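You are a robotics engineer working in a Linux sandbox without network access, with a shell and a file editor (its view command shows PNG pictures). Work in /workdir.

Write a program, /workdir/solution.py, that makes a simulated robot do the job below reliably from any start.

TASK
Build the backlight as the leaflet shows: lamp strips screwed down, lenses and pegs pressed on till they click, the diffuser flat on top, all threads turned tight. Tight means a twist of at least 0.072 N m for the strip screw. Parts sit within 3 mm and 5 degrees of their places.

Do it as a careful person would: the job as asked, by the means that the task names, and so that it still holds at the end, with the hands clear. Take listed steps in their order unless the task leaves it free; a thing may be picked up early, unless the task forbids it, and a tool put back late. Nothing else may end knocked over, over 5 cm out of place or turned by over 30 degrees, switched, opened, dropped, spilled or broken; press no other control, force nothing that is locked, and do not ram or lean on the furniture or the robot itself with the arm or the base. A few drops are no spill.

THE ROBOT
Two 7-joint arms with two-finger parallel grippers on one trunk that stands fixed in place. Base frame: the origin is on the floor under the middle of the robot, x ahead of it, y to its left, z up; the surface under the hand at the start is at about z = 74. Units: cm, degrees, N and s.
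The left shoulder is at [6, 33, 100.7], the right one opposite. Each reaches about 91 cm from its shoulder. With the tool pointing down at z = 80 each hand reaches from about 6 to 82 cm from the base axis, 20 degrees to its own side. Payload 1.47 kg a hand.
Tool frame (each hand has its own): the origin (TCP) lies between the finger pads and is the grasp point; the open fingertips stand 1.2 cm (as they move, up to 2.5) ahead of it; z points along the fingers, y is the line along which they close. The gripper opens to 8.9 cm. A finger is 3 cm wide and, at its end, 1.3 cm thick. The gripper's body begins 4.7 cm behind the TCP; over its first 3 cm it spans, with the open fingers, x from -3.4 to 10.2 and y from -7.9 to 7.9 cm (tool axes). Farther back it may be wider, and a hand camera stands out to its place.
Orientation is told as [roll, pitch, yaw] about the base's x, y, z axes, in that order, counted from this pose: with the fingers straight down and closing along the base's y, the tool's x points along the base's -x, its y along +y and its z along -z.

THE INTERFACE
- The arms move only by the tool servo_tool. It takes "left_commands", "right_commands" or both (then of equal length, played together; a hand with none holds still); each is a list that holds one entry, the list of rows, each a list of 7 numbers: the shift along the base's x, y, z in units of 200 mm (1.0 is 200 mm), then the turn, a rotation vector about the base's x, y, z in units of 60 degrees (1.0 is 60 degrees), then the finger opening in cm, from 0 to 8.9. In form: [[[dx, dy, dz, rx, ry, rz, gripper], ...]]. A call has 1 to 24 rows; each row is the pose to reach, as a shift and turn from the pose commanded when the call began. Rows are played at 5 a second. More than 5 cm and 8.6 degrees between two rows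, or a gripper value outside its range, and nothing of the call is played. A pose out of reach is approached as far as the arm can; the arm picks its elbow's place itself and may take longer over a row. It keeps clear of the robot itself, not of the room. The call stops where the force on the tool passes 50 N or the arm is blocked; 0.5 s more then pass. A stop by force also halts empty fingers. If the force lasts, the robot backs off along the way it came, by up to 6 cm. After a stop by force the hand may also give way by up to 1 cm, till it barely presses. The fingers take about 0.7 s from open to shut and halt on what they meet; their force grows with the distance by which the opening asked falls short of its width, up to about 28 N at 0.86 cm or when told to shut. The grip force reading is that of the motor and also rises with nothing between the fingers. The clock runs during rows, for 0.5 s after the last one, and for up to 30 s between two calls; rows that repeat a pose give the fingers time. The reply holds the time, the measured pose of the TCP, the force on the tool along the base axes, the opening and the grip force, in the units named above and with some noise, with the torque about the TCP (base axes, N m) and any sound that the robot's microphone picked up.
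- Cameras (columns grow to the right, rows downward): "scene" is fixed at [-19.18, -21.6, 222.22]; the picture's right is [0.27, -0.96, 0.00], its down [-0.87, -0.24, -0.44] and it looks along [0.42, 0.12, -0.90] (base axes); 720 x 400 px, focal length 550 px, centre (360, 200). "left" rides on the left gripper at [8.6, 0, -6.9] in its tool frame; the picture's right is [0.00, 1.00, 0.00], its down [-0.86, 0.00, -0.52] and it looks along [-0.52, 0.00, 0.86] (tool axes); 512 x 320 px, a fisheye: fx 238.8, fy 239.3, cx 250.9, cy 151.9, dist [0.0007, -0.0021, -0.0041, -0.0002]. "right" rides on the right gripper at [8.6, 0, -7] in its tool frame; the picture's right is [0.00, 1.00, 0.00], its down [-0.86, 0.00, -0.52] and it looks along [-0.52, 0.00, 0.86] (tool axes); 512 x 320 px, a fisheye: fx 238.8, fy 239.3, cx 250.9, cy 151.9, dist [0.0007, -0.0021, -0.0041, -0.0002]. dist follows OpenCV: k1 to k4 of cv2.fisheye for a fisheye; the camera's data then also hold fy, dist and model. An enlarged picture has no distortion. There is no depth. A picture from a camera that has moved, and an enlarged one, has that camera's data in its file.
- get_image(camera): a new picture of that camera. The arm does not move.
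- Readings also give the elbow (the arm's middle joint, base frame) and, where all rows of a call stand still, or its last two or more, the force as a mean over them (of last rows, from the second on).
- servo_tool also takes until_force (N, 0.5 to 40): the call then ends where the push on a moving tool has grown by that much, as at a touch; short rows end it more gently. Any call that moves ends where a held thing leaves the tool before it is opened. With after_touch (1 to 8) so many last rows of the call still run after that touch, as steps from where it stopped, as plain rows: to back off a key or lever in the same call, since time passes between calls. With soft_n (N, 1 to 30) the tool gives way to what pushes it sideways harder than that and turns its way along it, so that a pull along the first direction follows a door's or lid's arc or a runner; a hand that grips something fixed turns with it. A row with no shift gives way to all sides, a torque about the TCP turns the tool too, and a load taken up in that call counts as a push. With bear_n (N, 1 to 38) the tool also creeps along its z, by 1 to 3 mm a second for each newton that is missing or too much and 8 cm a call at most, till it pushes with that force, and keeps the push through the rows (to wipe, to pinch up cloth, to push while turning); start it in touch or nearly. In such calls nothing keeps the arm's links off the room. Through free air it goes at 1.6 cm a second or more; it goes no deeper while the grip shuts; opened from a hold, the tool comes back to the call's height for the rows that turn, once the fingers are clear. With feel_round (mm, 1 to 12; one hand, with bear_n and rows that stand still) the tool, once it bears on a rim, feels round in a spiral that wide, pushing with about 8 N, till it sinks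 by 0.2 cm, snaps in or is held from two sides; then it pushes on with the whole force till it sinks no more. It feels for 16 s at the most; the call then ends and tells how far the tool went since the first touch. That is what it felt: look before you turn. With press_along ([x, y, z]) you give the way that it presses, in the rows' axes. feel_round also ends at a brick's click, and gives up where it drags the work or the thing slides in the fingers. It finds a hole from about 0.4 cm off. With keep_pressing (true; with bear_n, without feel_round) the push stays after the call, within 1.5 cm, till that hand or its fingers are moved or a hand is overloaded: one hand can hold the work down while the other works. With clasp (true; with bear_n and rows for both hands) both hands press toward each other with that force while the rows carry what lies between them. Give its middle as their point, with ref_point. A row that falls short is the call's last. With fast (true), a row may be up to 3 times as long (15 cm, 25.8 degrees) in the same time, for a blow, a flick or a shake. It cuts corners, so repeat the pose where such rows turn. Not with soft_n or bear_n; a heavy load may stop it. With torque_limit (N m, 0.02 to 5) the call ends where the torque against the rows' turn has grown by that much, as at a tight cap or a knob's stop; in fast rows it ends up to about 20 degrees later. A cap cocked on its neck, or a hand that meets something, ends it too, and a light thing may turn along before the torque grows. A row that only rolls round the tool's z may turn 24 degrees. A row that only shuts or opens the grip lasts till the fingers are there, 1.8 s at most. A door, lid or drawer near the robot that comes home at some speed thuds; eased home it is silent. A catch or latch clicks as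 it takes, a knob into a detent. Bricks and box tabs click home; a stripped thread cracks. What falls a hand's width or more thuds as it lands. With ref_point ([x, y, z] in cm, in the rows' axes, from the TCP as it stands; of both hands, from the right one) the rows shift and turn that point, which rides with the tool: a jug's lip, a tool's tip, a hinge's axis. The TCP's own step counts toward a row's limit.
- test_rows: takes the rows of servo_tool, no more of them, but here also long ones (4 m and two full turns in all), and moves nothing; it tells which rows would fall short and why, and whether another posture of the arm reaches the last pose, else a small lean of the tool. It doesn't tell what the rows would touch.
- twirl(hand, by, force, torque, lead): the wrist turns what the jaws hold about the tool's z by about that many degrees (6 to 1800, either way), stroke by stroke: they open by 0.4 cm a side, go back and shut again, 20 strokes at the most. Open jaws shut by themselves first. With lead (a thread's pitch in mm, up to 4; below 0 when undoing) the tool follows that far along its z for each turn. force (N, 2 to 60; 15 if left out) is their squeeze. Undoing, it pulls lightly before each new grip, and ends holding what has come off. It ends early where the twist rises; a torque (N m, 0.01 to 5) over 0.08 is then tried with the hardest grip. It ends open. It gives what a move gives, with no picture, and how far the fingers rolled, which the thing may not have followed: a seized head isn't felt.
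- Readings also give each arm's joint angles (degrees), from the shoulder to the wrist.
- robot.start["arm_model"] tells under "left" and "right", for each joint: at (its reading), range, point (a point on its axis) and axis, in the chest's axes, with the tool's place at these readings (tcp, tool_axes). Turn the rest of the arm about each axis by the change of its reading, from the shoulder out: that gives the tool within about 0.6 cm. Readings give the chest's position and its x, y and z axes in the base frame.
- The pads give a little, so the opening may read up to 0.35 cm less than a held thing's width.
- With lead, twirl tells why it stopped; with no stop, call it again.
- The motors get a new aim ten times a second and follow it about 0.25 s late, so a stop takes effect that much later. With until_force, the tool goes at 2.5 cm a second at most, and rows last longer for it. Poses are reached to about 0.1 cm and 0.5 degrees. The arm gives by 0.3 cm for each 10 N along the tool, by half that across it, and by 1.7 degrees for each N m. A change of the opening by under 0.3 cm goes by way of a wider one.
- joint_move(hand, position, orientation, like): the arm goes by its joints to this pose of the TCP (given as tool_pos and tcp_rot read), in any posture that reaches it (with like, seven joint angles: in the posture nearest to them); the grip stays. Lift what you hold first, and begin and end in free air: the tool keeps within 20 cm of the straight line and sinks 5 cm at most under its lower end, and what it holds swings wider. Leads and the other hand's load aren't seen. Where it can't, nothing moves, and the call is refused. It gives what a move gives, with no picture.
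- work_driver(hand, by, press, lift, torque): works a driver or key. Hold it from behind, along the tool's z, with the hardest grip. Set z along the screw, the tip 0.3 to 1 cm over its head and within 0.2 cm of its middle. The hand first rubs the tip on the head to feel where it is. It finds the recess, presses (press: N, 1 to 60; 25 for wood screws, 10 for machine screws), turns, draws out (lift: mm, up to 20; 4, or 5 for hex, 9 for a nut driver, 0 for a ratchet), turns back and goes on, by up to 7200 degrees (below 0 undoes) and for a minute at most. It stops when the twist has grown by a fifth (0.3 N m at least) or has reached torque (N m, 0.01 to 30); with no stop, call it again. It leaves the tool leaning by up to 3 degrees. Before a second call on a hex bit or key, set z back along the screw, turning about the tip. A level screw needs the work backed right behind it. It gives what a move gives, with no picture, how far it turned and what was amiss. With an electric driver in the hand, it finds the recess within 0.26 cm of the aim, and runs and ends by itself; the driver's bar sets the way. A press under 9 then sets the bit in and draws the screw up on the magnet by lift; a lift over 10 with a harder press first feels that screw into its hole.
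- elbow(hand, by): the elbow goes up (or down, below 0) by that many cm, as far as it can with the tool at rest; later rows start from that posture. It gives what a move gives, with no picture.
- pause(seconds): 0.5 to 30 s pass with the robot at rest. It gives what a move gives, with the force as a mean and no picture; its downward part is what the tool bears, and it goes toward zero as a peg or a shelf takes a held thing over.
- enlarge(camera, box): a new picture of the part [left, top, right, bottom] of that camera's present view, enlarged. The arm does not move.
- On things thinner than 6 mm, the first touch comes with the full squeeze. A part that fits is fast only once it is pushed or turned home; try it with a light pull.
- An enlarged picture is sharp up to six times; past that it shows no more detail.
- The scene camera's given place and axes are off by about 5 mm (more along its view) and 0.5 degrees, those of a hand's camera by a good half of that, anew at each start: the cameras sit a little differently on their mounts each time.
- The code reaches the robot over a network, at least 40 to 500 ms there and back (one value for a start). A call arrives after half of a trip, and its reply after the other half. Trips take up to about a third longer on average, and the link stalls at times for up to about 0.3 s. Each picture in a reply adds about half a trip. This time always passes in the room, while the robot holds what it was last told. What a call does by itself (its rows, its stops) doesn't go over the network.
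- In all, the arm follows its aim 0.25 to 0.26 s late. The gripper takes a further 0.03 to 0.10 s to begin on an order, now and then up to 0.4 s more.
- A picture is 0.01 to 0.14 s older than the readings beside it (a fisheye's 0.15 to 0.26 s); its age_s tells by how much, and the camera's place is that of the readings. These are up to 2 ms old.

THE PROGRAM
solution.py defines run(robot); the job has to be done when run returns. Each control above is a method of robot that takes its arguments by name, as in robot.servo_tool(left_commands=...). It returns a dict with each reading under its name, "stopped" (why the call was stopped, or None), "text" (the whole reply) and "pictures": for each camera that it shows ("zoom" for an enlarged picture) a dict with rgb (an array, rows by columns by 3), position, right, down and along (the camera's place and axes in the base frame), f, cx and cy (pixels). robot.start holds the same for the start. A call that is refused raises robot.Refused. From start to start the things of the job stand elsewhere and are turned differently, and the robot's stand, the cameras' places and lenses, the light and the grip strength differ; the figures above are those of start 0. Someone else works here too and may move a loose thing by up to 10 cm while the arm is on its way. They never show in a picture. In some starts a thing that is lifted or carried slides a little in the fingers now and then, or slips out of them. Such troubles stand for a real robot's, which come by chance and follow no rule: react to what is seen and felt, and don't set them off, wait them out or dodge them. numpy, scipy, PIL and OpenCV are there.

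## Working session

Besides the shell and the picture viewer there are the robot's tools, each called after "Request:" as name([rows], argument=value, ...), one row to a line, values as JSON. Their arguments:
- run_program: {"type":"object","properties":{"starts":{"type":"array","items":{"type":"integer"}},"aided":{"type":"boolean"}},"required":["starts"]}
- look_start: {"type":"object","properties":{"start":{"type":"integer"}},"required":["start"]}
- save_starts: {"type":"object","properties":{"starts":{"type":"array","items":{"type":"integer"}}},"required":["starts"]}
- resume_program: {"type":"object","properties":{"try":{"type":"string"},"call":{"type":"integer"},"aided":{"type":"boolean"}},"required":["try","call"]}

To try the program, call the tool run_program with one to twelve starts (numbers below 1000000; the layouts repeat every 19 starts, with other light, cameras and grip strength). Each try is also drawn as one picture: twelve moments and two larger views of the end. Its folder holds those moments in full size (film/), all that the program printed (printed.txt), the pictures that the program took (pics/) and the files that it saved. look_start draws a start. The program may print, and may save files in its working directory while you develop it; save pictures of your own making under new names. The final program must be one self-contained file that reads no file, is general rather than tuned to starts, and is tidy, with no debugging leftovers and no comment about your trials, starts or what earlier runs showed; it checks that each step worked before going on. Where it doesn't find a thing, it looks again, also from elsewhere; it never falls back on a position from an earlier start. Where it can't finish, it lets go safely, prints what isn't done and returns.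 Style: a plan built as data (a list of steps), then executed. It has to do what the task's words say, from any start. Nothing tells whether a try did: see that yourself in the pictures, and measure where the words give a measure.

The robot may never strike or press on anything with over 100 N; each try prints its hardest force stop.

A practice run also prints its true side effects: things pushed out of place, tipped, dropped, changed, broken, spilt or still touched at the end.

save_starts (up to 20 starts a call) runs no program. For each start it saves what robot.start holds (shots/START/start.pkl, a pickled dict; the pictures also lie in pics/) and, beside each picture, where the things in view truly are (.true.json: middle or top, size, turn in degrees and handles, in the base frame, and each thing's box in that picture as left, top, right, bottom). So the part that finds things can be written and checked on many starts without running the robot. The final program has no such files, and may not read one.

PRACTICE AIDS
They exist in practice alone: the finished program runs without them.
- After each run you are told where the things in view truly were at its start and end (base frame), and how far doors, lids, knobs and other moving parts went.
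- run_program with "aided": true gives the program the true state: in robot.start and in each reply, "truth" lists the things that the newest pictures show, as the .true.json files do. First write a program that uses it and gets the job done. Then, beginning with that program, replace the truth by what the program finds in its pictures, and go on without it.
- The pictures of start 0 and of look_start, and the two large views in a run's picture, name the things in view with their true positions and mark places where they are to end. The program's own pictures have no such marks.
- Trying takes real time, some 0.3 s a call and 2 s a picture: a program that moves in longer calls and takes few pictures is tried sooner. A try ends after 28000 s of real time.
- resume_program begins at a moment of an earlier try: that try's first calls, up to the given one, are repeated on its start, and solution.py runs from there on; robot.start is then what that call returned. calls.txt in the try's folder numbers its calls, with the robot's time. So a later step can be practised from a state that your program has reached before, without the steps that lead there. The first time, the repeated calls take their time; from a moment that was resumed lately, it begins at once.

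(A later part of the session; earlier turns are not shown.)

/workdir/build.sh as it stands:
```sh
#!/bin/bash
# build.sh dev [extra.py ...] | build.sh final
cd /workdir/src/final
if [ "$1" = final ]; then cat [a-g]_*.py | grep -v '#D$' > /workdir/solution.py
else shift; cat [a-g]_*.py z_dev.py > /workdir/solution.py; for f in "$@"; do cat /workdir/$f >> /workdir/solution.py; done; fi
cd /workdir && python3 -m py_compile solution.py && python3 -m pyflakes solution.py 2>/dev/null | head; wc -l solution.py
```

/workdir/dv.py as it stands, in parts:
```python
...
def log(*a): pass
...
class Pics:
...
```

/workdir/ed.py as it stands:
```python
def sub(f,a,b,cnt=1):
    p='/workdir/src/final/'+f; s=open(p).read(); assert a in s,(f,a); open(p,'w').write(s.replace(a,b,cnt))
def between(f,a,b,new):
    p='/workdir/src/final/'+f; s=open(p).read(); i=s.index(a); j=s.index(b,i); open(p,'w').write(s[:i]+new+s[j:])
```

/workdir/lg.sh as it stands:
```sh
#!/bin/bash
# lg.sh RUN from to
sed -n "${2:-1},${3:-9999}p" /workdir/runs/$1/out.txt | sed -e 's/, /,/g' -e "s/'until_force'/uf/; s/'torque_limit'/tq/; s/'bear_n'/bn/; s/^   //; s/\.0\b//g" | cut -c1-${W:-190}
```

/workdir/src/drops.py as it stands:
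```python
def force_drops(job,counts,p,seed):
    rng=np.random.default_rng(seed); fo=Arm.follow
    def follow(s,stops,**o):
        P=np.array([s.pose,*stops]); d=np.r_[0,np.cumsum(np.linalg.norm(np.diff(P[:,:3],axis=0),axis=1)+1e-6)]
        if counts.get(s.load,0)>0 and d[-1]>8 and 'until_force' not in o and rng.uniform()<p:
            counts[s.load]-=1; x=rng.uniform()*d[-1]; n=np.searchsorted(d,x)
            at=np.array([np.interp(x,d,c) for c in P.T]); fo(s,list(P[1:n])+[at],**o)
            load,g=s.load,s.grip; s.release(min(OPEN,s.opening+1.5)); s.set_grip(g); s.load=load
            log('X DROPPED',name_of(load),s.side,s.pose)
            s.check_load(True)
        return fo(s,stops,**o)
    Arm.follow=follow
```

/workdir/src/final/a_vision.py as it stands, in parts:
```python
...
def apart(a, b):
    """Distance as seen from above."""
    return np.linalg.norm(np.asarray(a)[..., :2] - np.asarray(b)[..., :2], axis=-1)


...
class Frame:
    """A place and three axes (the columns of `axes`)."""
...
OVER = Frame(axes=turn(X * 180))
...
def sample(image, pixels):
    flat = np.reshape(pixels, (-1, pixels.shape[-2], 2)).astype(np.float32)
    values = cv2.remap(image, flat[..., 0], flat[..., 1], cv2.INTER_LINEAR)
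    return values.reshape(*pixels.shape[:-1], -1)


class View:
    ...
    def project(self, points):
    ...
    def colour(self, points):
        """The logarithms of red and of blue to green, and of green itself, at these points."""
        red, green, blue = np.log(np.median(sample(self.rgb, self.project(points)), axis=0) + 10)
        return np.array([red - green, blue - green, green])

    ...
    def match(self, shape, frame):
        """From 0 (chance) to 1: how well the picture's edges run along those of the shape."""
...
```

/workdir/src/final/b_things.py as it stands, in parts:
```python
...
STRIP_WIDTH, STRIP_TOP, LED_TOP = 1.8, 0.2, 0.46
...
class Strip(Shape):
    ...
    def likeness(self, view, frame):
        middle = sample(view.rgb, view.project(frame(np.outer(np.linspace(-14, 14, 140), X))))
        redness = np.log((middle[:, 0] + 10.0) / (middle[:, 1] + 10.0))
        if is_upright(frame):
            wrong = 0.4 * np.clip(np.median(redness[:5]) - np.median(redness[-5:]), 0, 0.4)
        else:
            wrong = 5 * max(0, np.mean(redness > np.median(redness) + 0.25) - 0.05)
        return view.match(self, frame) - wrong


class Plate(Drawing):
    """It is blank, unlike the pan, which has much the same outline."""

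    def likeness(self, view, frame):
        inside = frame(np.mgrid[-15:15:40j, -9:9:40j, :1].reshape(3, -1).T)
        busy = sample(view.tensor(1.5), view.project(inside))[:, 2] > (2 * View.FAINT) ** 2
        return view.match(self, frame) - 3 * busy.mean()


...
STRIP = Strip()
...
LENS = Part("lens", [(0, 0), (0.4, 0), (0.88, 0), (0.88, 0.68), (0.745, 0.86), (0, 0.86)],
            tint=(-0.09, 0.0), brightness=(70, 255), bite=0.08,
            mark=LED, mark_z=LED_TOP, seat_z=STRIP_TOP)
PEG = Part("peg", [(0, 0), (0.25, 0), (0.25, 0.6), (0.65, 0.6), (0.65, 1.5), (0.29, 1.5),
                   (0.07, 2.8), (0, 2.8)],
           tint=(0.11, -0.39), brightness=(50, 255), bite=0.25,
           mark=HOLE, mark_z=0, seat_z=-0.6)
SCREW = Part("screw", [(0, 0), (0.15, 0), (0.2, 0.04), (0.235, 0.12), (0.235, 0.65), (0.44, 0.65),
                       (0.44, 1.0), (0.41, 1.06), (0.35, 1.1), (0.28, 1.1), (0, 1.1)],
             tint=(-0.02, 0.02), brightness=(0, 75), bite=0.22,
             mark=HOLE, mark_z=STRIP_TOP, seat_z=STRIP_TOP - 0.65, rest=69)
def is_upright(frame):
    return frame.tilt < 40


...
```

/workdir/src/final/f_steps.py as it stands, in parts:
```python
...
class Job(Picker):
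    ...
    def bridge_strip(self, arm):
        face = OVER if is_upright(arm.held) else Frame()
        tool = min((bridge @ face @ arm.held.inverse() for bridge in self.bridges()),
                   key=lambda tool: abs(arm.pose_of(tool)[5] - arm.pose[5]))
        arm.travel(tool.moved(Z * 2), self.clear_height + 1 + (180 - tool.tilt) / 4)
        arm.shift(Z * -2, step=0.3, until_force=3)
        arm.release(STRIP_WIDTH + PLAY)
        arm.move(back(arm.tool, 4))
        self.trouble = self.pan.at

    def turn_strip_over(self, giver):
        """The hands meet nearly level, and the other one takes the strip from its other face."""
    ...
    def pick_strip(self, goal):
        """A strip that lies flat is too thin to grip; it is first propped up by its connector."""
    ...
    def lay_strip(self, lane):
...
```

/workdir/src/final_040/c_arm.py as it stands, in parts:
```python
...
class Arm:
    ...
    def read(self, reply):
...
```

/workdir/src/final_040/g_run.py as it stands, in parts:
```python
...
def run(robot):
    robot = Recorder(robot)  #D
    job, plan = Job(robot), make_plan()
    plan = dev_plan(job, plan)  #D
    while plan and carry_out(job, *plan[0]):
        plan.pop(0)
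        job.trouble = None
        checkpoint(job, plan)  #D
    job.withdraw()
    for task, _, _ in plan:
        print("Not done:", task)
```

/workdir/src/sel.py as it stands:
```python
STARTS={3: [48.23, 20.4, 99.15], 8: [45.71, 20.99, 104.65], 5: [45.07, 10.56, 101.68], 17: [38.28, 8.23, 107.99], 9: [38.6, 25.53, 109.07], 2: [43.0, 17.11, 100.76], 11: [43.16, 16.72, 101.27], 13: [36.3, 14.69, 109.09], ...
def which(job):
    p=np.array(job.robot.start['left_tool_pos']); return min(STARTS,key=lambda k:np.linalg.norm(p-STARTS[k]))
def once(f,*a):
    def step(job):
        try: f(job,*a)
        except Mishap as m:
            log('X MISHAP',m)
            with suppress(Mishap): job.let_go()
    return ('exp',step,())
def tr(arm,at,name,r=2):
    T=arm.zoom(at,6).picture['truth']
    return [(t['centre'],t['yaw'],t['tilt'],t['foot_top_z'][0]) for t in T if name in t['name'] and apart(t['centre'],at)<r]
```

```bash
cd /workdir; cat > src/t19.py <<'E'
def flip(job):
    job.turn_strip_over(job.pick_strip(job.pan@Frame([0,4.5,STRIP_TOP])))
    job.trouble=job.pan.at
def dev_filter(job,plan):
    k=which(job)
    job.wanted.update({STRIP:2,SCREW:0,PEG:0,LENS:0})
    if k in (0,10,6): return [plan[0],('flip',flip,()),plan[1]]
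    force_drops(job,{STRIP:3},0.6,k)
    return plan[:3]
E
./build.sh dev src/sel.py src/drops.py src/t19.py
```

```text
2192 solution.py
```

Request:
run_program(starts=[0,10,6,3,12], aided=true)

```text
start 0: the program ran to its end; ended at 189 s after 89 calls; force stops 0; side effects: bl strip0 is still touched; picture: runs/042_start0/film.png
truly, at the start (base frame, cm): backlight pan middle [37.3, -11.0, 76.0], turned -90.0 degrees; diffuser plate middle [38.9, -43.9, 77.1], turned 172.0 degrees; lamp strip middle [39.8, 30.7, 76.1], turned 0.0 degrees; lamp strip middle [39.8, 27.3, 76.1], turned 0.0 degrees; strip screw middle [28.8, 34.3, 74.5], turned -133.0 degrees; strip screw middle [26.6, 12.7, 74.9], turned 28.0 degrees; lamp lens middle [49.5, 34.4, 74.4], turned 59.0 degrees; lamp lens middle [23.0, -7.0, 74.4], turned -157.0 degrees; lamp lens middle [43.4, 34.0, 74.4], turned -55.0 degrees; lamp lens middle [45.9, 9.3, 74.4], turned -82.0 degrees; lamp lens middle [31.5, 23.8, 74.8], turned 164.0 degrees; lamp lens middle [22.7, 0.4, 74.4], turned 117.0 degrees; lamp lens middle [22.4, 18.4, 74.4], turned -49.0 degrees; lamp lens middle [54.0, -2.3, 74.4], turned 121.0 degrees; support peg middle [58.5, 6.6, 75.4], turned -50.0 degrees; support peg middle [56.8, 29.6, 75.4], turned 64.0 degrees
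truly, at the end (base frame, cm): backlight pan middle [33.0, -10.8, 76.0], turned -90.0 degrees; diffuser plate middle [38.9, -43.9, 77.1], turned 172.0 degrees; lamp strip middle [45.3, -5.3, 110.0], turned 179.0 degrees; lamp strip middle [39.8, 27.2, 76.1], turned 0.0 degrees; strip screw middle [28.8, 34.3, 74.5], turned -133.0 degrees; strip screw middle [26.6, 12.7, 74.9], turned 28.0 degrees; lamp lens middle [49.5, 34.4, 74.4], turned 59.0 degrees; lamp lens middle [20.8, -7.0, 74.4], turned -154.0 degrees; lamp lens middle [43.4, 34.0, 74.4], turned -55.0 degrees; lamp lens middle [45.9, 9.3, 74.4], turned -82.0 degrees; lamp lens middle [31.5, 23.8, 74.8], turned 164.0 degrees; lamp lens middle [20.8, 0.4, 74.4], turned 115.0 degrees; lamp lens middle [22.4, 18.4, 74.4], turned -49.0 degrees; lamp lens middle [54.0, -2.3, 74.4], turned 121.0 degrees; support peg middle [58.5, 6.6, 75.4], turned -50.0 degrees; support peg middle [56.8, 29.6, 75.4], turned 64.0 degrees
is now the measured one
flip: stopped in row 3 (right hand): the arm was blocked (forearm on something outside); the commanded pose is now the measured one
while recovering: stopped in row 2 (right hand): the arm was blocked (forearm on something outside); the commanded pose is now the measured one
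flip: stopped in row 4 (right hand): the arm was blocked (forearm on something outside); the commanded pose is now the measured one
while recovering: stopped in row 2 (right hand): the arm was blocked (forearm on something outside); the commanded pose is now the measured one
flip: stopped in row 4 (right hand): the arm was blocked (forearm on something outside); the commanded pose is now the measured one
while recovering: stopped in row 2 (right hand): the arm was blocked (forearm on something outside); the commanded pose is now the measured one
flip: stopped in row 3 (right hand): the arm was blocked (forearm on something outside); the commanded pose is now the measured one
while recovering: stopped in row 3 (right hand): the arm was blocked (forearm on something outside); the commanded pose is now the measured one
flip: stopped in row 4 (right hand): the arm was blocked (forearm on something outside); the commanded pose is now the measured one
while recovering: stopped in row 2 (right hand): the arm was blocked (forearm on something outside); the commanded pose is now the measured one
flip: stopped in row 4 (right hand): the arm was blocked (forearm on something outside); the commanded pose is now the measured one
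while recovering: stopped in row 3 (right hand): the arm was blocked (forearm on something outside); the commanded pose is now the measured one
flip: stopped in row 4 (right hand): the arm was blocked (forearm on something outside); the commanded pose is now the measured one
while recovering: stopped in row 2 (right hand): the arm was blocked; the commanded pose is now the measured one
flip: stopped in row 4 (right hand): the arm was blocked (forearm on something outside); the commanded pose is now the measured one
while recovering: stopped in row 3 (right hand): the arm was blocked (forearm on something outside); the commanded pose is now the measured one
flip: stopped in row 3 (right hand): the arm was blocked; the commanded pose is now the measured one
while recovering: stopped in row 3 (right hand): the arm was blocked (forearm on something outside); the commanded pose is now the measured one
Not done: flip
Not done: lay a lamp strip on its pins

start 10: the program ran to its end; ended at 207 s after 101 calls; force stops 0; side effects: bl strip0 is still touched; picture: runs/042_start10/film.png
truly, at the start (base frame, cm): backlight pan middle [38.2, -25.2, 76.0], turned -91.0 degrees; diffuser plate middle [42.4, -58.5, 77.1], turned 175.0 degrees; lamp strip middle [44.8, 15.7, 76.1], turned 0.0 degrees; lamp strip middle [44.8, 12.3, 76.1], turned 0.0 degrees; strip screw middle [43.2, 7.1, 74.9], turned -149.0 degrees; lamp lens middle [27.4, 15.1, 74.4], turned 75.0 degrees; lamp lens middle [57.6, 19.4, 74.4], turned 42.0 degrees; lamp lens middle [34.9, 21.1, 74.4], turned -131.0 degrees; lamp lens middle [61.6, -21.8, 74.4], turned -168.0 degrees; lamp lens middle [27.8, 11.2, 74.4], turned -21.0 degrees; lamp lens middle [53.4, 21.2, 74.4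], turned 98.0 degrees; lamp lens middle [44.7, 20.1, 74.4], turned 172.0 degrees; lamp lens middle [61.9, -30.8, 74.4], turned 80.0 degrees; support peg middle [54.8, -15.1, 75.4], turned 143.0 degrees; support peg middle [62.3, 0.3, 74.6], turned 89.0 degrees; support peg middle [29.9, 20.8, 75.4], turned 44.0 degrees
truly, at the end (base frame, cm): backlight pan middle [38.2, -25.2, 76.0], turned -91.0 degrees; diffuser plate middle [42.4, -58.5, 77.1], turned 175.0 degrees; lamp strip middle [32.2, 57.2, 94.5], turned -138.0 degrees; lamp strip middle [44.8, 12.2, 76.1], turned 0.0 degrees; strip screw middle [43.2, 7.1, 74.9], turned -149.0 degrees; strip screw middle [64.9, 9.0, 75.3], turned -37.0 degrees; lamp lens middle [27.4, 15.1, 74.4], turned 75.0 degrees; lamp lens middle [57.6, 19.4, 74.4], turned 42.0 degrees; lamp lens middle [34.9, 21.1, 74.4], turned -131.0 degrees; lamp lens middle [61.6, -21.8, 74.4], turned -168.0 degrees; lamp lens middle [27.8, 11.2, 74.4], turned -21.0 degrees; lamp lens middle [53.4, 21.2, 74.4], turned 98.0 degrees; lamp lens middle [44.7, 20.1, 74.4], turned 172.0 degrees; lamp lens middle [61.9, -30.8, 74.4], turned 80.0 degrees; support peg middle [54.8, -15.1, 75.4], turned 143.0 degrees; support peg middle [62.3, 0.3, 74.6], turned 89.0 degrees
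flip: the left arm fell short
while recovering: the left arm fell short
flip: the left arm fell short
while recovering: the left arm fell short
flip: the left arm fell short
while recovering: the left arm fell short
flip: the left arm fell short
while recovering: the left arm fell short
flip: the left arm fell short
while recovering: the left arm fell short
flip: the left arm fell short
while recovering: the left arm fell short
flip: the left arm fell short
while recovering: the left arm fell short
flip: the left arm fell short
while recovering: the left arm fell short
flip: the left arm fell short
while recovering: the left arm fell short
flip: the left arm fell short
while recovering: the left arm fell short
Not done: flip
Not done: lay a lamp strip on its pins

start 6: the program ran to its end; ended at 434 s after 191 calls; force stops 0; side effects: bl strip0 is still touched; picture: runs/042_start6/film.png
truly, at the start (base frame, cm): backlight pan middle [47.3, -16.0, 76.0], turned -90.0 degrees; diffuser plate middle [47.5, -48.5, 77.1], turned 174.0 degrees; lamp strip middle [49.8, 25.7, 76.1], turned 0.0 degrees; lamp strip middle [49.8, 22.3, 76.1], turned 0.0 degrees; lamp lens middle [68.5, 9.5, 74.4], turned 134.0 degrees; lamp lens middle [49.5, 13.6, 74.8], turned -73.0 degrees; lamp lens middle [61.9, 1.7, 74.4], turned -124.0 degrees; lamp lens middle [66.2, -6.9, 74.4], turned 35.0 degrees; lamp lens middle [42.0, 13.9, 74.8], turned 67.0 degrees; lamp lens middle [40.0, 29.6, 74.4], turned -72.0 degrees; lamp lens middle [32.9, 1.0, 74.4], turned 17.0 degrees; lamp lens middle [35.1, 18.9, 74.8], turned 91.0 degrees; support peg middle [32.2, -3.5, 75.4], turned -112.0 degrees; support peg middle [65.6, -14.1, 75.4], turned 124.0 degrees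; support peg middle [66.5, 15.2, 75.4], turned 124.0 degrees; support peg middle [65.7, -27.7, 75.4], turned 0.0 degrees
truly, at the end (base frame, cm): backlight pan middle [47.4, -15.9, 76.0], turned -90.0 degrees; diffuser plate middle [47.5, -48.5, 77.1], turned 174.0 degrees; lamp strip middle [47.3, 1.7, 121.0], turned 151.0 degrees; lamp strip middle [49.8, 22.2, 76.1], turned 0.0 degrees; strip screw middle [64.5, -2.8, 74.5], turned -153.0 degrees; lamp lens middle [68.5, 9.5, 74.4], turned 134.0 degrees; lamp lens middle [49.5, 13.6, 74.8], turned -73.0 degrees; lamp lens middle [61.9, 1.7, 74.4], turned -124.0 degrees; lamp lens middle [66.2, -6.9, 74.4], turned 35.0 degrees; lamp lens middle [42.0, 13.9, 74.8], turned 67.0 degrees; lamp lens middle [40.0, 29.6, 74.4], turned -72.0 degrees; lamp lens middle [32.9, 1.0, 74.4], turned 17.0 degrees; lamp lens middle [35.1, 18.9, 74.8], turned 91.0 degrees; support peg middle [32.2, -3.5, 75.4], turned -112.0 degrees; support peg middle [65.6, -14.1, 75.4], turned 124.0 degrees; support peg middle [66.5, 15.2, 75.4], turned 124.0 degrees
flip: the right arm fell short
while recovering: the right hand lost what it held
flip: the fingers did not shut on the thing as they should
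flip: it cannot be gripped
flip: the left arm fell short
while recovering: the left arm fell short
flip: the left arm fell short
while recovering: the left arm fell short
flip: the left arm fell short
while recovering: the left arm fell short
flip: the left arm fell short
while recovering: the left arm fell short
flip: the left arm fell short
while recovering: the left arm fell short
flip: the left arm fell short
while recovering: the left arm fell short
flip: the left arm fell short
while recovering: the left arm fell short
Not done: flip
Not done: lay a lamp strip on its pins

start 3: the program ran to its end; ended at 437 s after 144 calls; force stops 0; side effects: none; picture: runs/042_start3/film.png
truly, at the start (base frame, cm): backlight pan middle [42.4, -9.8, 76.0], turned -89.0 degrees; diffuser plate middle [45.8, -43.0, 77.1], turned -180.0 degrees; lamp strip middle [44.8, 30.7, 76.1], turned 0.0 degrees; lamp strip middle [44.8, 27.3, 76.1], turned 0.0 degrees; strip screw middle [44.0, 19.2, 74.9], turned 173.0 degrees; lamp lens middle [47.8, 33.9, 74.4], turned -156.0 degrees; lamp lens middle [27.8, 31.7, 74.4], turned -126.0 degrees; lamp lens middle [27.7, 13.8, 74.4], turned 124.0 degrees; lamp lens middle [32.3, 22.3, 74.8], turned 16.0 degrees; lamp lens middle [27.6, -8.5, 74.4], turned -159.0 degrees; lamp lens middle [40.7, 24.8, 74.8], turned -90.0 degrees; lamp lens middle [62.1, 18.6, 74.4], turned 152.0 degrees; lamp lens middle [31.4, 12.3, 74.8], turned 172.0 degrees; support peg middle [65.9, 22.1, 75.0], turned 143.0 degrees; support peg middle [59.7, 13.0, 75.8], turned -18.0 degrees; support peg middle [60.0, -6.7, 75.4], turned 149.0 degrees
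truly, at the end (base frame, cm): backlight pan middle [42.4, -9.8, 76.0], turned -89.0 degrees; diffuser plate middle [45.8, -43.0, 77.1], turned -180.0 degrees; lamp strip middle [44.8, 30.9, 76.1], turned 0.0 degrees; lamp strip middle [45.6, 19.6, 76.0], turned -20.0 degrees; strip screw middle [58.1, 2.3, 74.5], turned -5.0 degrees; lamp lens middle [47.8, 33.9, 74.4], turned -156.0 degrees; lamp lens middle [27.8, 31.7, 74.4], turned -126.0 degrees; lamp lens middle [27.7, 13.8, 74.4], turned 124.0 degrees; lamp lens middle [32.3, 22.3, 74.8], turned 16.0 degrees; lamp lens middle [27.6, -8.5, 74.4], turned -159.0 degrees; lamp lens middle [40.7, 24.8, 74.8], turned -90.0 degrees; lamp lens middle [62.1, 18.6, 74.4], turned 152.0 degrees; lamp lens middle [31.4, 12.3, 74.8], turned 172.0 degrees; support peg middle [65.9, 22.1, 75.0], turned 143.0 degrees; support peg middle [59.7, 13.0, 75.8], turned -18.0 degrees; support peg middle [60.0, -6.7, 75.4], turned 149.0 degrees
lay a lamp strip on its pins: the left hand lost what it held
lay a lamp strip on its pins: it is not where it was seen
lay a lamp strip on its pins: it is not where it was seen
lay a lamp strip on its pins: it is not where it was seen
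lay a lamp strip on its pins: it is not where it was seen
lay a lamp strip on its pins: the fingers did not shut on the thing as they should
lay a lamp strip on its pins: it is not where it was seen
lay a lamp strip on its pins: it is not where it was seen
lay a lamp strip on its pins: it is not where it was seen
lay a lamp strip on its pins: it is not where it was seen
Not done: lay a lamp strip on its pins
Not done: lay a lamp strip on its pins

start 12: the program ran to its end; ended at 567 s after 241 calls; force stops 0; side effects: none; picture: runs/042_start12/film.png
truly, at the start (base frame, cm): backlight pan middle [38.2, -15.7, 76.0], turned -87.0 degrees; diffuser plate middle [38.0, -47.1, 77.1], turned -180.0 degrees; lamp strip middle [39.8, 25.7, 76.1], turned 0.0 degrees; lamp strip middle [39.8, 22.3, 76.1], turned 0.0 degrees; strip screw middle [34.6, 12.1, 74.9], turned 6.0 degrees; lamp lens middle [33.7, 17.8, 74.8], turned -80.0 degrees; lamp lens middle [33.7, 30.0, 74.4], turned -111.0 degrees; lamp lens middle [28.6, 29.5, 74.4], turned -86.0 degrees; lamp lens middle [60.2, 12.2, 75.2], turned 180.0 degrees; lamp lens middle [27.3, 13.5, 74.8], turned 90.0 degrees; lamp lens middle [46.9, 30.7, 74.4], turned 59.0 degrees; lamp lens middle [56.6, -3.0, 74.4], turned 25.0 degrees; lamp lens middle [22.1, 14.1, 74.4], turned 11.0 degrees; support peg middle [30.3, 16.5, 75.8], turned 146.0 degrees; support peg middle [52.6, -16.4, 75.4], turned -80.0 degrees; support peg middle [60.4, 20.1, 75.8], turned -140.0 degrees
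truly, at the end (base frame, cm): backlight pan middle [38.2, -15.7, 76.0], turned -87.0 degrees; diffuser plate middle [38.0, -47.1, 77.1], turned -180.0 degrees; lamp strip middle [33.7, -16.0, 75.4], turned -87.0 degrees; lamp strip middle [42.7, -15.5, 75.4], turned -87.0 degrees; lamp lens middle [33.7, 17.8, 74.8], turned -80.0 degrees; lamp lens middle [33.7, 30.0, 74.4], turned -111.0 degrees; lamp lens middle [28.6, 29.5, 74.4], turned -86.0 degrees; lamp lens middle [60.2, 12.2, 75.2], turned 180.0 degrees; lamp lens middle [27.3, 13.5, 74.8], turned 90.0 degrees; lamp lens middle [46.9, 30.7, 74.4], turned 59.0 degrees; lamp lens middle [56.6, -3.0, 74.4], turned 25.0 degrees; lamp lens middle [22.1, 14.1, 74.4], turned 11.0 degrees; support peg middle [30.3, 16.5, 75.8], turned 146.0 degrees; support peg middle [52.6, -16.4, 75.4], turned -80.0 degrees; support peg middle [60.4, 20.1, 75.8], turned -140.0 degrees; support peg middle [27.0, 9.0, 75.8], turned -121.0 degrees
lay a lamp strip on its pins: the right hand lost what it held
lay a lamp strip on its pins: it cannot be gripped
lay a lamp strip on its pins: the right hand lost what it held
lay a lamp strip on its pins: it cannot be gripped
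lay a lamp strip on its pins: it cannot be gripped
lay a lamp strip on its pins: the right hand lost what it held
lay a lamp strip on its pins: the right hand lost what it held
```

```bash
cd /workdir; for s in 0 10 6; do echo == $s; W=330 ./lg.sh 042_start$s 10 900 | grep -v "^sight\|^settled\|^locate\|^ends\|^long" | sed -n '4,15p' | cut -c1-300; done; echo; W=130 ./lg.sh 042_start3 20 900 | grep "STRIP" | sed -n '3,16p'
```

```text
== 0
elbow left [-100.7,37.1,101.1,151.1,-50.2,50.2,40.8] [-155.5,9.7,158.5,154.7,-5.8,34.7,8.2]
> l {uf: 4} [39.8,30.77,79.22,-0,-0.1,0] F [0.4,-0.8,-0.2] w 2.76 
> l {uf: 3} [39.72,30.8,77.83,-0,-0.1,0] F [-0.3,-0.7,0.6] w 2.76 
grasp 1.82 [1.8] [0.03,0,2.12]
> l {uf: 4.5} [39.87,30.72,80.83,-0.1,0.4,0] F [-0.4,-0.2,-0.1] w 1.82 
> r {uf: 4} [37.18,-7,105.4,0.2,64.7,-89.3] F [-0.4,-0.1,-0.6] w 4.24 
> r {uf: 3} [37.19,-5.68,104.69,-0.1,65.2,-90.1] F [-0.2,0,0.4] w 4.24 
grasp 1.82 [1.8] [3.53,-0,5.96]
elbow left [-135.3,71.6,128,132.6,-49.9,102.9,51] [-171.4,40.3,140.5,136.6,-25.1,78.3,24.7]
> r {} [44.14,-2.96,97.27,-179.1,50.8,-179.1] F [0.9,0.6,-0.8] w 1.82 STOP the right forearm leant on something,up to 40 N stops so far: 1 stopped in row 20 (right hand): the arm was blocked (forearm on something outside); the commanded pose is now the measured one
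!! MISHAP flip stopped in row 20 (right hand): the arm was blocked (forearm on something outside); the commanded pose is now the measured one 
> r {} [44.56,-2.95,97.4,-179.3,51.7,-179.5] F [0,0.5,-0.3] w 1.82 STOP the right forearm leant on something,up to 33 N stops so far: 2 stopped in row 2 (right hand): the arm was blocked (forearm on something outside); the commanded pose is now the measured one
== 10
> r {uf: 4} [44.76,15.87,79.38,-0.1,-0.3,180] F [-0.1,0.8,0.2] w 2.74 
> r {uf: 3} [44.89,15.84,77.9,0.2,0,180] F [-0.1,-1.1,-0.7] w 2.74 
grasp 1.78 [1.8] [0.03,0,2.16]
> r {uf: 4.5} [44.74,15.87,80.81,-0.2,0.4,180] F [-0.1,0.2,0.1] w 1.78 
> l {uf: 4} [38.15,7.24,105.3,0.7,65.4,90.5] F [-1.3,-0.3,0.1] w 4.33 
> l {uf: 3} [38.06,5.9,104.83,0,65,89.9] F [0.6,-0.3,-0.2] w 4.33 
grasp 1.82 [1.8] [3.59,0,5.98]
SHORT [40.86,-2.89,115.48,-67.1,1.1,122.9] [43.58,-11.86,115.5,-137.44,1,157.95] [-38.4,-48,81.2,104,-19.2,68.5,175.1] ["left hand out of reach,approached as far as the arm can: row 8 (row 8: the arm would meet the robot's body; short by 0.9 cm and 8 degrees)"]
!! MISHAP flip the left arm fell short 
> l {uf: 5} [40.85,-2.88,115.49,-67,1.1,122.9] F [-0.2,0,0.3] w 1.82 
SHORT [40.85,-2.88,115.49,-67,1.1,122.9] [38.53,-4.37,116.65,-67.1,1.1,122.9] [-38.3,-47.9,81.2,104,-19.2,68.5,175.1] ["left hand out of reach,approached as far as the arm can: row 1 (row 1: the arm would meet the robot's body; short by 1 cm and 0 degrees)"]
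SHORT [40.93,-2.94,115.5,-67,1.1,122.9] [44.45,-14.69,115.5,-159.18,1,168.73] [-38.6,-47.9,81.4,103.8,-19.1,68.5,175.1] ["left hand out of reach,approached as far as the arm can: row 3 (row 3: the arm would meet the robot's body; short by 0.7 cm and 6 degrees)"]
== 6
> l {uf: 4} [49.75,25.87,79.34,0,-0.1,0.2] F [-0.3,-0.3,0.3] w 2.76 
> l {uf: 3} [49.72,25.77,77.95,-0.4,0,-0.3] F [-0.5,-1.3,0.8] w 2.76 
grasp 1.8 [1.8] [0.03,-0,2.15]
> l {uf: 4.5} [49.81,25.79,80.95,0,-0.1,0.2] F [0,-0.5,0.5] w 1.8 
> r {uf: 4} [47.29,-7.26,105.38,0.6,65.1,-89.3] F [0.3,-0.2,0.8] w 4.37 
> r {uf: 3} [47.27,-5.79,104.88,0.8,65.1,-89.3] F [0,0.3,0.4] w 4.37 
grasp 1.83 [1.8] [3.56,-0,5.97]
SHORT [52.43,-7.15,115.74,135.6,0.2,-159.7] [54.08,-7.91,104.07,179.67,50,-180.05] [-82.4,-115.8,72.5,98.1,-17.9,67.8,175] ['right hand out of reach,approached as far as the arm can: row 1 (row 1: joint 2,7 at its end (1 is at the shoulder); short by 0.3 cm and 3 degrees)']
!! MISHAP flip the right arm fell short 
> r {} [36.95,-50.51,110.97,18.6,0.2,-185.7] F [0.4,-0.9,0.9] w 8.85  heard: thud,thud
!! RECOVER the right hand lost what it held 
== flip ()

sight STRIP [22] [0.49] [52.98,-11.18,74.72] y90.5 t180 d [1.59,1.28,0]
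sight STRIP [22] [0.5] [52.97,-10.81,74.72] y-89.4 t180 d [1.58,1.65,0]
ends STRIP [22] [0.5] [52.97,-10.81,74.72] y-89.4 t180
locate STRIP [25] NONE
locate STRIP [26] [0.53] [53.08,-10.66,76.02] y90.5 t180
sight STRIP [27] [0.54] [52.82,-10.41,76.02] y90.5 t180 d [-0.26,0.25,0]
sight STRIP [27] [0.55] [52.8,-8.68,76.02] y-89.3 t180 d [-0.28,1.98,0]
ends STRIP [27] [0.55] [52.8,-8.68,76.02] y-89.3 t180
locate STRIP [30] [0.53] [51.39,-12.54,74.72] y90.7 t180
sight STRIP [31] [0.48] [53.01,-11.24,74.72] y90.6 t180 d [1.61,1.3,0]
sight STRIP [31] [0.49] [53,-11.19,74.72] y-89.4 t180 d [1.61,1.35,0]
ends STRIP [31] [0.49] [53,-11.19,74.72] y-89.4 t180
locate STRIP [34] [0.53] [51.38,-7.16,74.72] y-89.6 t180
sight STRIP [35] [0.5] [52.98,-8.22,74.72] y-89.3 t180 d [1.6,-1.06,0]
```

```bash
cd /workdir; python3 - <<'E'
exec(open('ed.py').read())
sub('f_steps.py',"face = OVER if is_upright(arm.held) else Frame()","face = OVER if arm.held.tilt < 90 else Frame()")
between('b_things.py',"        middle = sample(view.rgb, view.project(frame(np.outer(np.linspace(-14, 14, 140)","class Plate(",'''        middle = frame(np.outer(np.linspace(-14, 14, 140), X))
        red, green, blue = np.log(sample(view.rgb, view.project(middle)) + 10.0).T
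        pale, usual = red - green, np.median(red - green)
        if is_upright(frame):
            wrong = 0.4 * np.clip(np.median(pale[:5]) - np.median(pale[-5:]), 0, 0.4)
        else:
            wrong = 5 * max(0, np.mean(pale > usual + 0.25) - 0.05)
        not_green = max(0, usual + 0.15) + max(0, np.median(blue - green))
        return view.match(self, frame) - wrong - 2 * not_green


''')
E
python3 - <<'E'
exec(open('dv.py').read())
R=[]
for r in sorted(glob.glob('runs/04[012]_start*'))+sorted(glob.glob('runs/035_start*')):
    P=Pics(r[5:])
    for f in P.fits:
        if f[0]=='locate' and f[1]=='STRIP':
            v=P[f[2][0]]; F=Frame(f[3],f[4])
            ok=any(t['name']=='lamp strip' and apart(t['centre'],F.at)<1 for t in v.picture['truth'])
            c=v.colour(F(np.outer(np.linspace(-14,14,140),X)))
            R.append((ok,c[0],c[1],STRIP.likeness(v,F)))
R=np.array(R); G=R[R[:,0]>0]; print(len(G),np.percentile(G[:,1:],[0,5,50,95,100],axis=0).round(2)); print(np.sort(R[R[:,0]==0][:,3])[-20:].round(2))
E
cat > src/t19.py <<'E'
def flip(job):
    job.turn_strip_over(job.pick_strip(job.pan@Frame([0,4.5,STRIP_TOP])))
    job.trouble=job.pan.at
def dev_filter(job,plan):
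    k=which(job)
    job.wanted.update({STRIP:2,SCREW:0,PEG:0,LENS:0})
    if k in (0,10,6): return [plan[0],('flip',flip,()),plan[1]]
    force_drops(job,{STRIP:3},0.6,k)
    return plan[:3]
E
sed -i 's/^        job.trouble = None$/        job.trouble = None/' src/final/g_run.py
python3 - <<'E'
s=open('/workdir/src/t19.py').read()
s=s.replace("def dev_filter","def relay(job):\n    job.trouble=job.pan.at; job.lay_strip(4.5)\ndef dev_filter").replace("('flip',flip,()),plan[1]]","('flip',flip,()),('relay',relay,())]")
open('/workdir/src/t19.py','w').write(s)
E
./build.sh dev src/sel.py src/drops.py src/t19.py
```

```text
138 [[-0.73 -0.52  0.4 ]
 [-0.6  -0.45  0.55]
 [-0.45 -0.37  0.87]
 [-0.33 -0.27  0.9 ]
 [-0.21 -0.17  0.92]]
[0.23 0.23 0.23 0.24 0.25 0.25 0.27 0.37 0.4  0.41 0.41 0.47 0.48 0.55
 0.56 0.56 0.58 0.59 0.59 0.6 ]
2196 solution.py
```

Request:
run_program(starts=[0,10,6,3], aided=true)

```text
start 0: the program ran to its end; ended at 374 s after 186 calls; force stops 0; side effects: none; picture: runs/043_start0/film.png
truly, at the start (base frame, cm): backlight pan middle [37.3, -11.0, 76.0], turned -90.0 degrees; diffuser plate middle [38.9, -43.9, 77.1], turned 172.0 degrees; lamp strip middle [39.8, 30.7, 76.1], turned 0.0 degrees; lamp strip middle [39.8, 27.3, 76.1], turned 0.0 degrees; strip screw middle [28.8, 34.3, 74.5], turned -133.0 degrees; strip screw middle [26.6, 12.7, 74.9], turned 28.0 degrees; lamp lens middle [49.5, 34.4, 74.4], turned 59.0 degrees; lamp lens middle [23.0, -7.0, 74.4], turned -157.0 degrees; lamp lens middle [43.4, 34.0, 74.4], turned -55.0 degrees; lamp lens middle [45.9, 9.3, 74.4], turned -82.0 degrees; lamp lens middle [31.5, 23.8, 74.8], turned 164.0 degrees; lamp lens middle [22.7, 0.4, 74.4], turned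 117.0 degrees; lamp lens middle [22.4, 18.4, 74.4], turned -49.0 degrees; lamp lens middle [54.0, -2.3, 74.4], turned 121.0 degrees; support peg middle [58.5, 6.6, 75.4], turned -50.0 degrees; support peg middle [56.8, 29.6, 75.4], turned 64.0 degrees
truly, at the end (base frame, cm): backlight pan middle [37.3, -10.8, 76.0], turned -90.0 degrees; diffuser plate middle [38.9, -43.9, 77.1], turned 172.0 degrees; lamp strip middle [41.8, -10.8, 75.4], turned -90.0 degrees; lamp strip middle [39.8, 27.3, 76.1], turned 0.0 degrees; strip screw middle [28.8, 34.3, 74.5], turned -133.0 degrees; strip screw middle [26.6, 12.7, 74.9], turned 28.0 degrees; lamp lens middle [49.5, 34.4, 74.4], turned 59.0 degrees; lamp lens middle [23.0, -7.0, 74.4], turned -157.0 degrees; lamp lens middle [43.4, 34.0, 74.4], turned -55.0 degrees; lamp lens middle [45.9, 9.3, 74.4], turned -82.0 degrees; lamp lens middle [31.5, 23.8, 74.8], turned 164.0 degrees; lamp lens middle [22.7, 0.4, 74.4], turned 117.0 degrees; lamp lens middle [22.4, 18.4, 74.4], turned -49.0 degrees; lamp lens middle [54.0, -2.3, 74.4], turned 121.0 degrees; support peg middle [58.5, 6.6, 75.4], turned -50.0 degrees; support peg middle [56.8, 29.6, 75.4], turned 64.0 degrees

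start 10: the program ran to its end; ended at 296 s after 143 calls; force stops 0; side effects: none; picture: runs/043_start10/film.png
truly, at the start (base frame, cm): backlight pan middle [38.2, -25.2, 76.0], turned -91.0 degrees; diffuser plate middle [42.4, -58.5, 77.1], turned 175.0 degrees; lamp strip middle [44.8, 15.7, 76.1], turned 0.0 degrees; lamp strip middle [44.8, 12.3, 76.1], turned 0.0 degrees; strip screw middle [43.2, 7.1, 74.9], turned -149.0 degrees; lamp lens middle [27.4, 15.1, 74.4], turned 75.0 degrees; lamp lens middle [57.6, 19.4, 74.4], turned 42.0 degrees; lamp lens middle [34.9, 21.1, 74.4], turned -131.0 degrees; lamp lens middle [61.6, -21.8, 74.4], turned -168.0 degrees; lamp lens middle [27.8, 11.2, 74.4], turned -21.0 degrees; lamp lens middle [53.4, 21.2, 74.4], turned 98.0 degrees; lamp lens middle [44.7, 20.1, 74.4], turned 172.0 degrees; lamp lens middle [61.9, -30.8, 74.4], turned 80.0 degrees; support peg middle [54.8, -15.1, 75.4], turned 143.0 degrees; support peg middle [62.3, 0.3, 74.6], turned 89.0 degrees; support peg middle [29.9, 20.8, 75.4], turned 44.0 degrees
truly, at the end (base frame, cm): backlight pan middle [38.2, -25.2, 76.0], turned -91.0 degrees; diffuser plate middle [42.4, -58.5, 77.1], turned 175.0 degrees; lamp strip middle [42.6, -25.4, 75.4], turned -91.0 degrees; lamp strip middle [44.8, 12.2, 76.1], turned 0.0 degrees; strip screw middle [43.2, 7.1, 74.9], turned -149.0 degrees; strip screw middle [64.9, 9.0, 75.3], turned -37.0 degrees; lamp lens middle [27.4, 15.1, 74.4], turned 75.0 degrees; lamp lens middle [57.6, 19.4, 74.4], turned 42.0 degrees; lamp lens middle [34.9, 21.1, 74.4], turned -131.0 degrees; lamp lens middle [61.6, -21.8, 74.4], turned -168.0 degrees; lamp lens middle [27.8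, 11.2, 74.4], turned -21.0 degrees; lamp lens middle [53.4, 21.2, 74.4], turned 98.0 degrees; lamp lens middle [44.7, 20.1, 74.4], turned 172.0 degrees; lamp lens middle [61.9, -30.8, 74.4], turned 80.0 degrees; support peg middle [54.8, -15.1, 75.4], turned 143.0 degrees; support peg middle [62.3, 0.3, 74.6], turned 89.0 degrees
relay: the left arm fell short

start 6: the program ran to its end; ended at 309 s after 149 calls; force stops 0; side effects: none; picture: runs/043_start6/film.png
truly, at the start (base frame, cm): backlight pan middle [47.3, -16.0, 76.0], turned -90.0 degrees; diffuser plate middle [47.5, -48.5, 77.1], turned 174.0 degrees; lamp strip middle [49.8, 25.7, 76.1], turned 0.0 degrees; lamp strip middle [49.8, 22.3, 76.1], turned 0.0 degrees; lamp lens middle [68.5, 9.5, 74.4], turned 134.0 degrees; lamp lens middle [49.5, 13.6, 74.8], turned -73.0 degrees; lamp lens middle [61.9, 1.7, 74.4], turned -124.0 degrees; lamp lens middle [66.2, -6.9, 74.4], turned 35.0 degrees; lamp lens middle [42.0, 13.9, 74.8], turned 67.0 degrees; lamp lens middle [40.0, 29.6, 74.4], turned -72.0 degrees; lamp lens middle [32.9, 1.0, 74.4], turned 17.0 degrees; lamp lens middle [35.1, 18.9, 74.8], turned 91.0 degrees; support peg middle [32.2, -3.5, 75.4], turned -112.0 degrees; support peg middle [65.6, -14.1, 75.4], turned 124.0 degrees; support peg middle [66.5, 15.2, 75.4], turned 124.0 degrees; support peg middle [65.7, -27.7, 75.4], turned 0.0 degrees
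truly, at the end (base frame, cm): backlight pan middle [47.3, -16.0, 76.0], turned -90.0 degrees; diffuser plate middle [47.5, -48.5, 77.1], turned 174.0 degrees; lamp strip middle [51.8, -16.0, 75.4], turned -90.0 degrees; lamp strip middle [49.7, 22.8, 76.1], turned 0.0 degrees; strip screw middle [64.5, -2.8, 74.5], turned -153.0 degrees; lamp lens middle [68.5, 9.5, 74.4], turned 134.0 degrees; lamp lens middle [49.5, 13.6, 74.8], turned -73.0 degrees; lamp lens middle [61.9, 1.7, 74.4], turned -124.0 degrees; lamp lens middle [66.2, -6.9, 74.4], turned 35.0 degrees; lamp lens middle [42.0, 13.9, 74.8], turned 67.0 degrees; lamp lens middle [40.0, 29.6, 74.4], turned -72.0 degrees; lamp lens middle [32.9, 1.0, 74.4], turned 17.0 degrees; lamp lens middle [35.1, 18.9, 74.8], turned 91.0 degrees; support peg middle [32.2, -3.5, 75.4], turned -112.0 degrees; support peg middle [65.6, -14.1, 75.4], turned 124.0 degrees; support peg middle [66.5, 15.2, 75.4], turned 124.0 degrees

start 3: the program ran to its end; ended at 454 s after 195 calls; force stops 0; side effects: none; picture: runs/043_start3/film.png
truly, at the start (base frame, cm): backlight pan middle [42.4, -9.8, 76.0], turned -89.0 degrees; diffuser plate middle [45.8, -43.0, 77.1], turned -180.0 degrees; lamp strip middle [44.8, 30.7, 76.1], turned 0.0 degrees; lamp strip middle [44.8, 27.3, 76.1], turned 0.0 degrees; strip screw middle [44.0, 19.2, 74.9], turned 173.0 degrees; lamp lens middle [47.8, 33.9, 74.4], turned -156.0 degrees; lamp lens middle [27.8, 31.7, 74.4], turned -126.0 degrees; lamp lens middle [27.7, 13.8, 74.4], turned 124.0 degrees; lamp lens middle [32.3, 22.3, 74.8], turned 16.0 degrees; lamp lens middle [27.6, -8.5, 74.4], turned -159.0 degrees; lamp lens middle [40.7, 24.8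, 74.8], turned -90.0 degrees; lamp lens middle [62.1, 18.6, 74.4], turned 152.0 degrees; lamp lens middle [31.4, 12.3, 74.8], turned 172.0 degrees; support peg middle [65.9, 22.1, 75.0], turned 143.0 degrees; support peg middle [59.7, 13.0, 75.8], turned -18.0 degrees; support peg middle [60.0, -6.7, 75.4], turned 149.0 degrees
truly, at the end (base frame, cm): backlight pan middle [42.5, -9.8, 76.0], turned -89.0 degrees; diffuser plate middle [45.8, -43.0, 77.1], turned -180.0 degrees; lamp strip middle [38.0, -9.8, 75.4], turned -89.0 degrees; lamp strip middle [47.0, -9.7, 75.4], turned -89.0 degrees; strip screw middle [44.0, 19.2, 74.9], turned 173.0 degrees; strip screw middle [58.1, 2.3, 74.5], turned -5.0 degrees; lamp lens middle [47.8, 33.9, 74.4], turned -156.0 degrees; lamp lens middle [27.8, 31.7, 74.4], turned -126.0 degrees; lamp lens middle [27.7, 13.8, 74.4], turned 124.0 degrees; lamp lens middle [32.3, 22.3, 74.8], turned 16.0 degrees; lamp lens middle [27.6, -8.5, 74.4], turned -159.0 degrees; lamp lens middle [40.7, 22.2, 74.8], turned -78.0 degrees; lamp lens middle [62.1, 18.6, 74.4], turned 152.0 degrees; lamp lens middle [31.4, 12.3, 74.8], turned 172.0 degrees; support peg middle [65.9, 22.1, 75.0], turned 143.0 degrees; support peg middle [59.7, 13.0, 75.8], turned -18.0 degrees
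lay a lamp strip on its pins: the left hand lost what it held
lay a lamp strip on its pins: the fingers did not shut on the thing as they should
lay a lamp strip on its pins: the left hand lost what it held
lay a lamp strip on its pins: the left hand lost what it held
```

```bash
cd /workdir; cp -r src/final src/final_043; W=260 ./lg.sh 043_start10 10 900 | grep -A1 SHORT | head -3; ./build.sh dev
```

```text
SHORT [28.4,-16.87,84.67,0.8,-49.1,-1.8] [34.09,-20.92,101.64,0,-19,-46.04] [-67.8,-26.9,145.2,118.4,-53.1,43.4,121.4] ['left hand out of reach,approached as far as the arm can: row 2 (row 2: the arm would meet the other arm; short by 2.5 cm and 0 degrees)']
!! MISHAP relay the left arm fell short 
--
2160 solution.py
```

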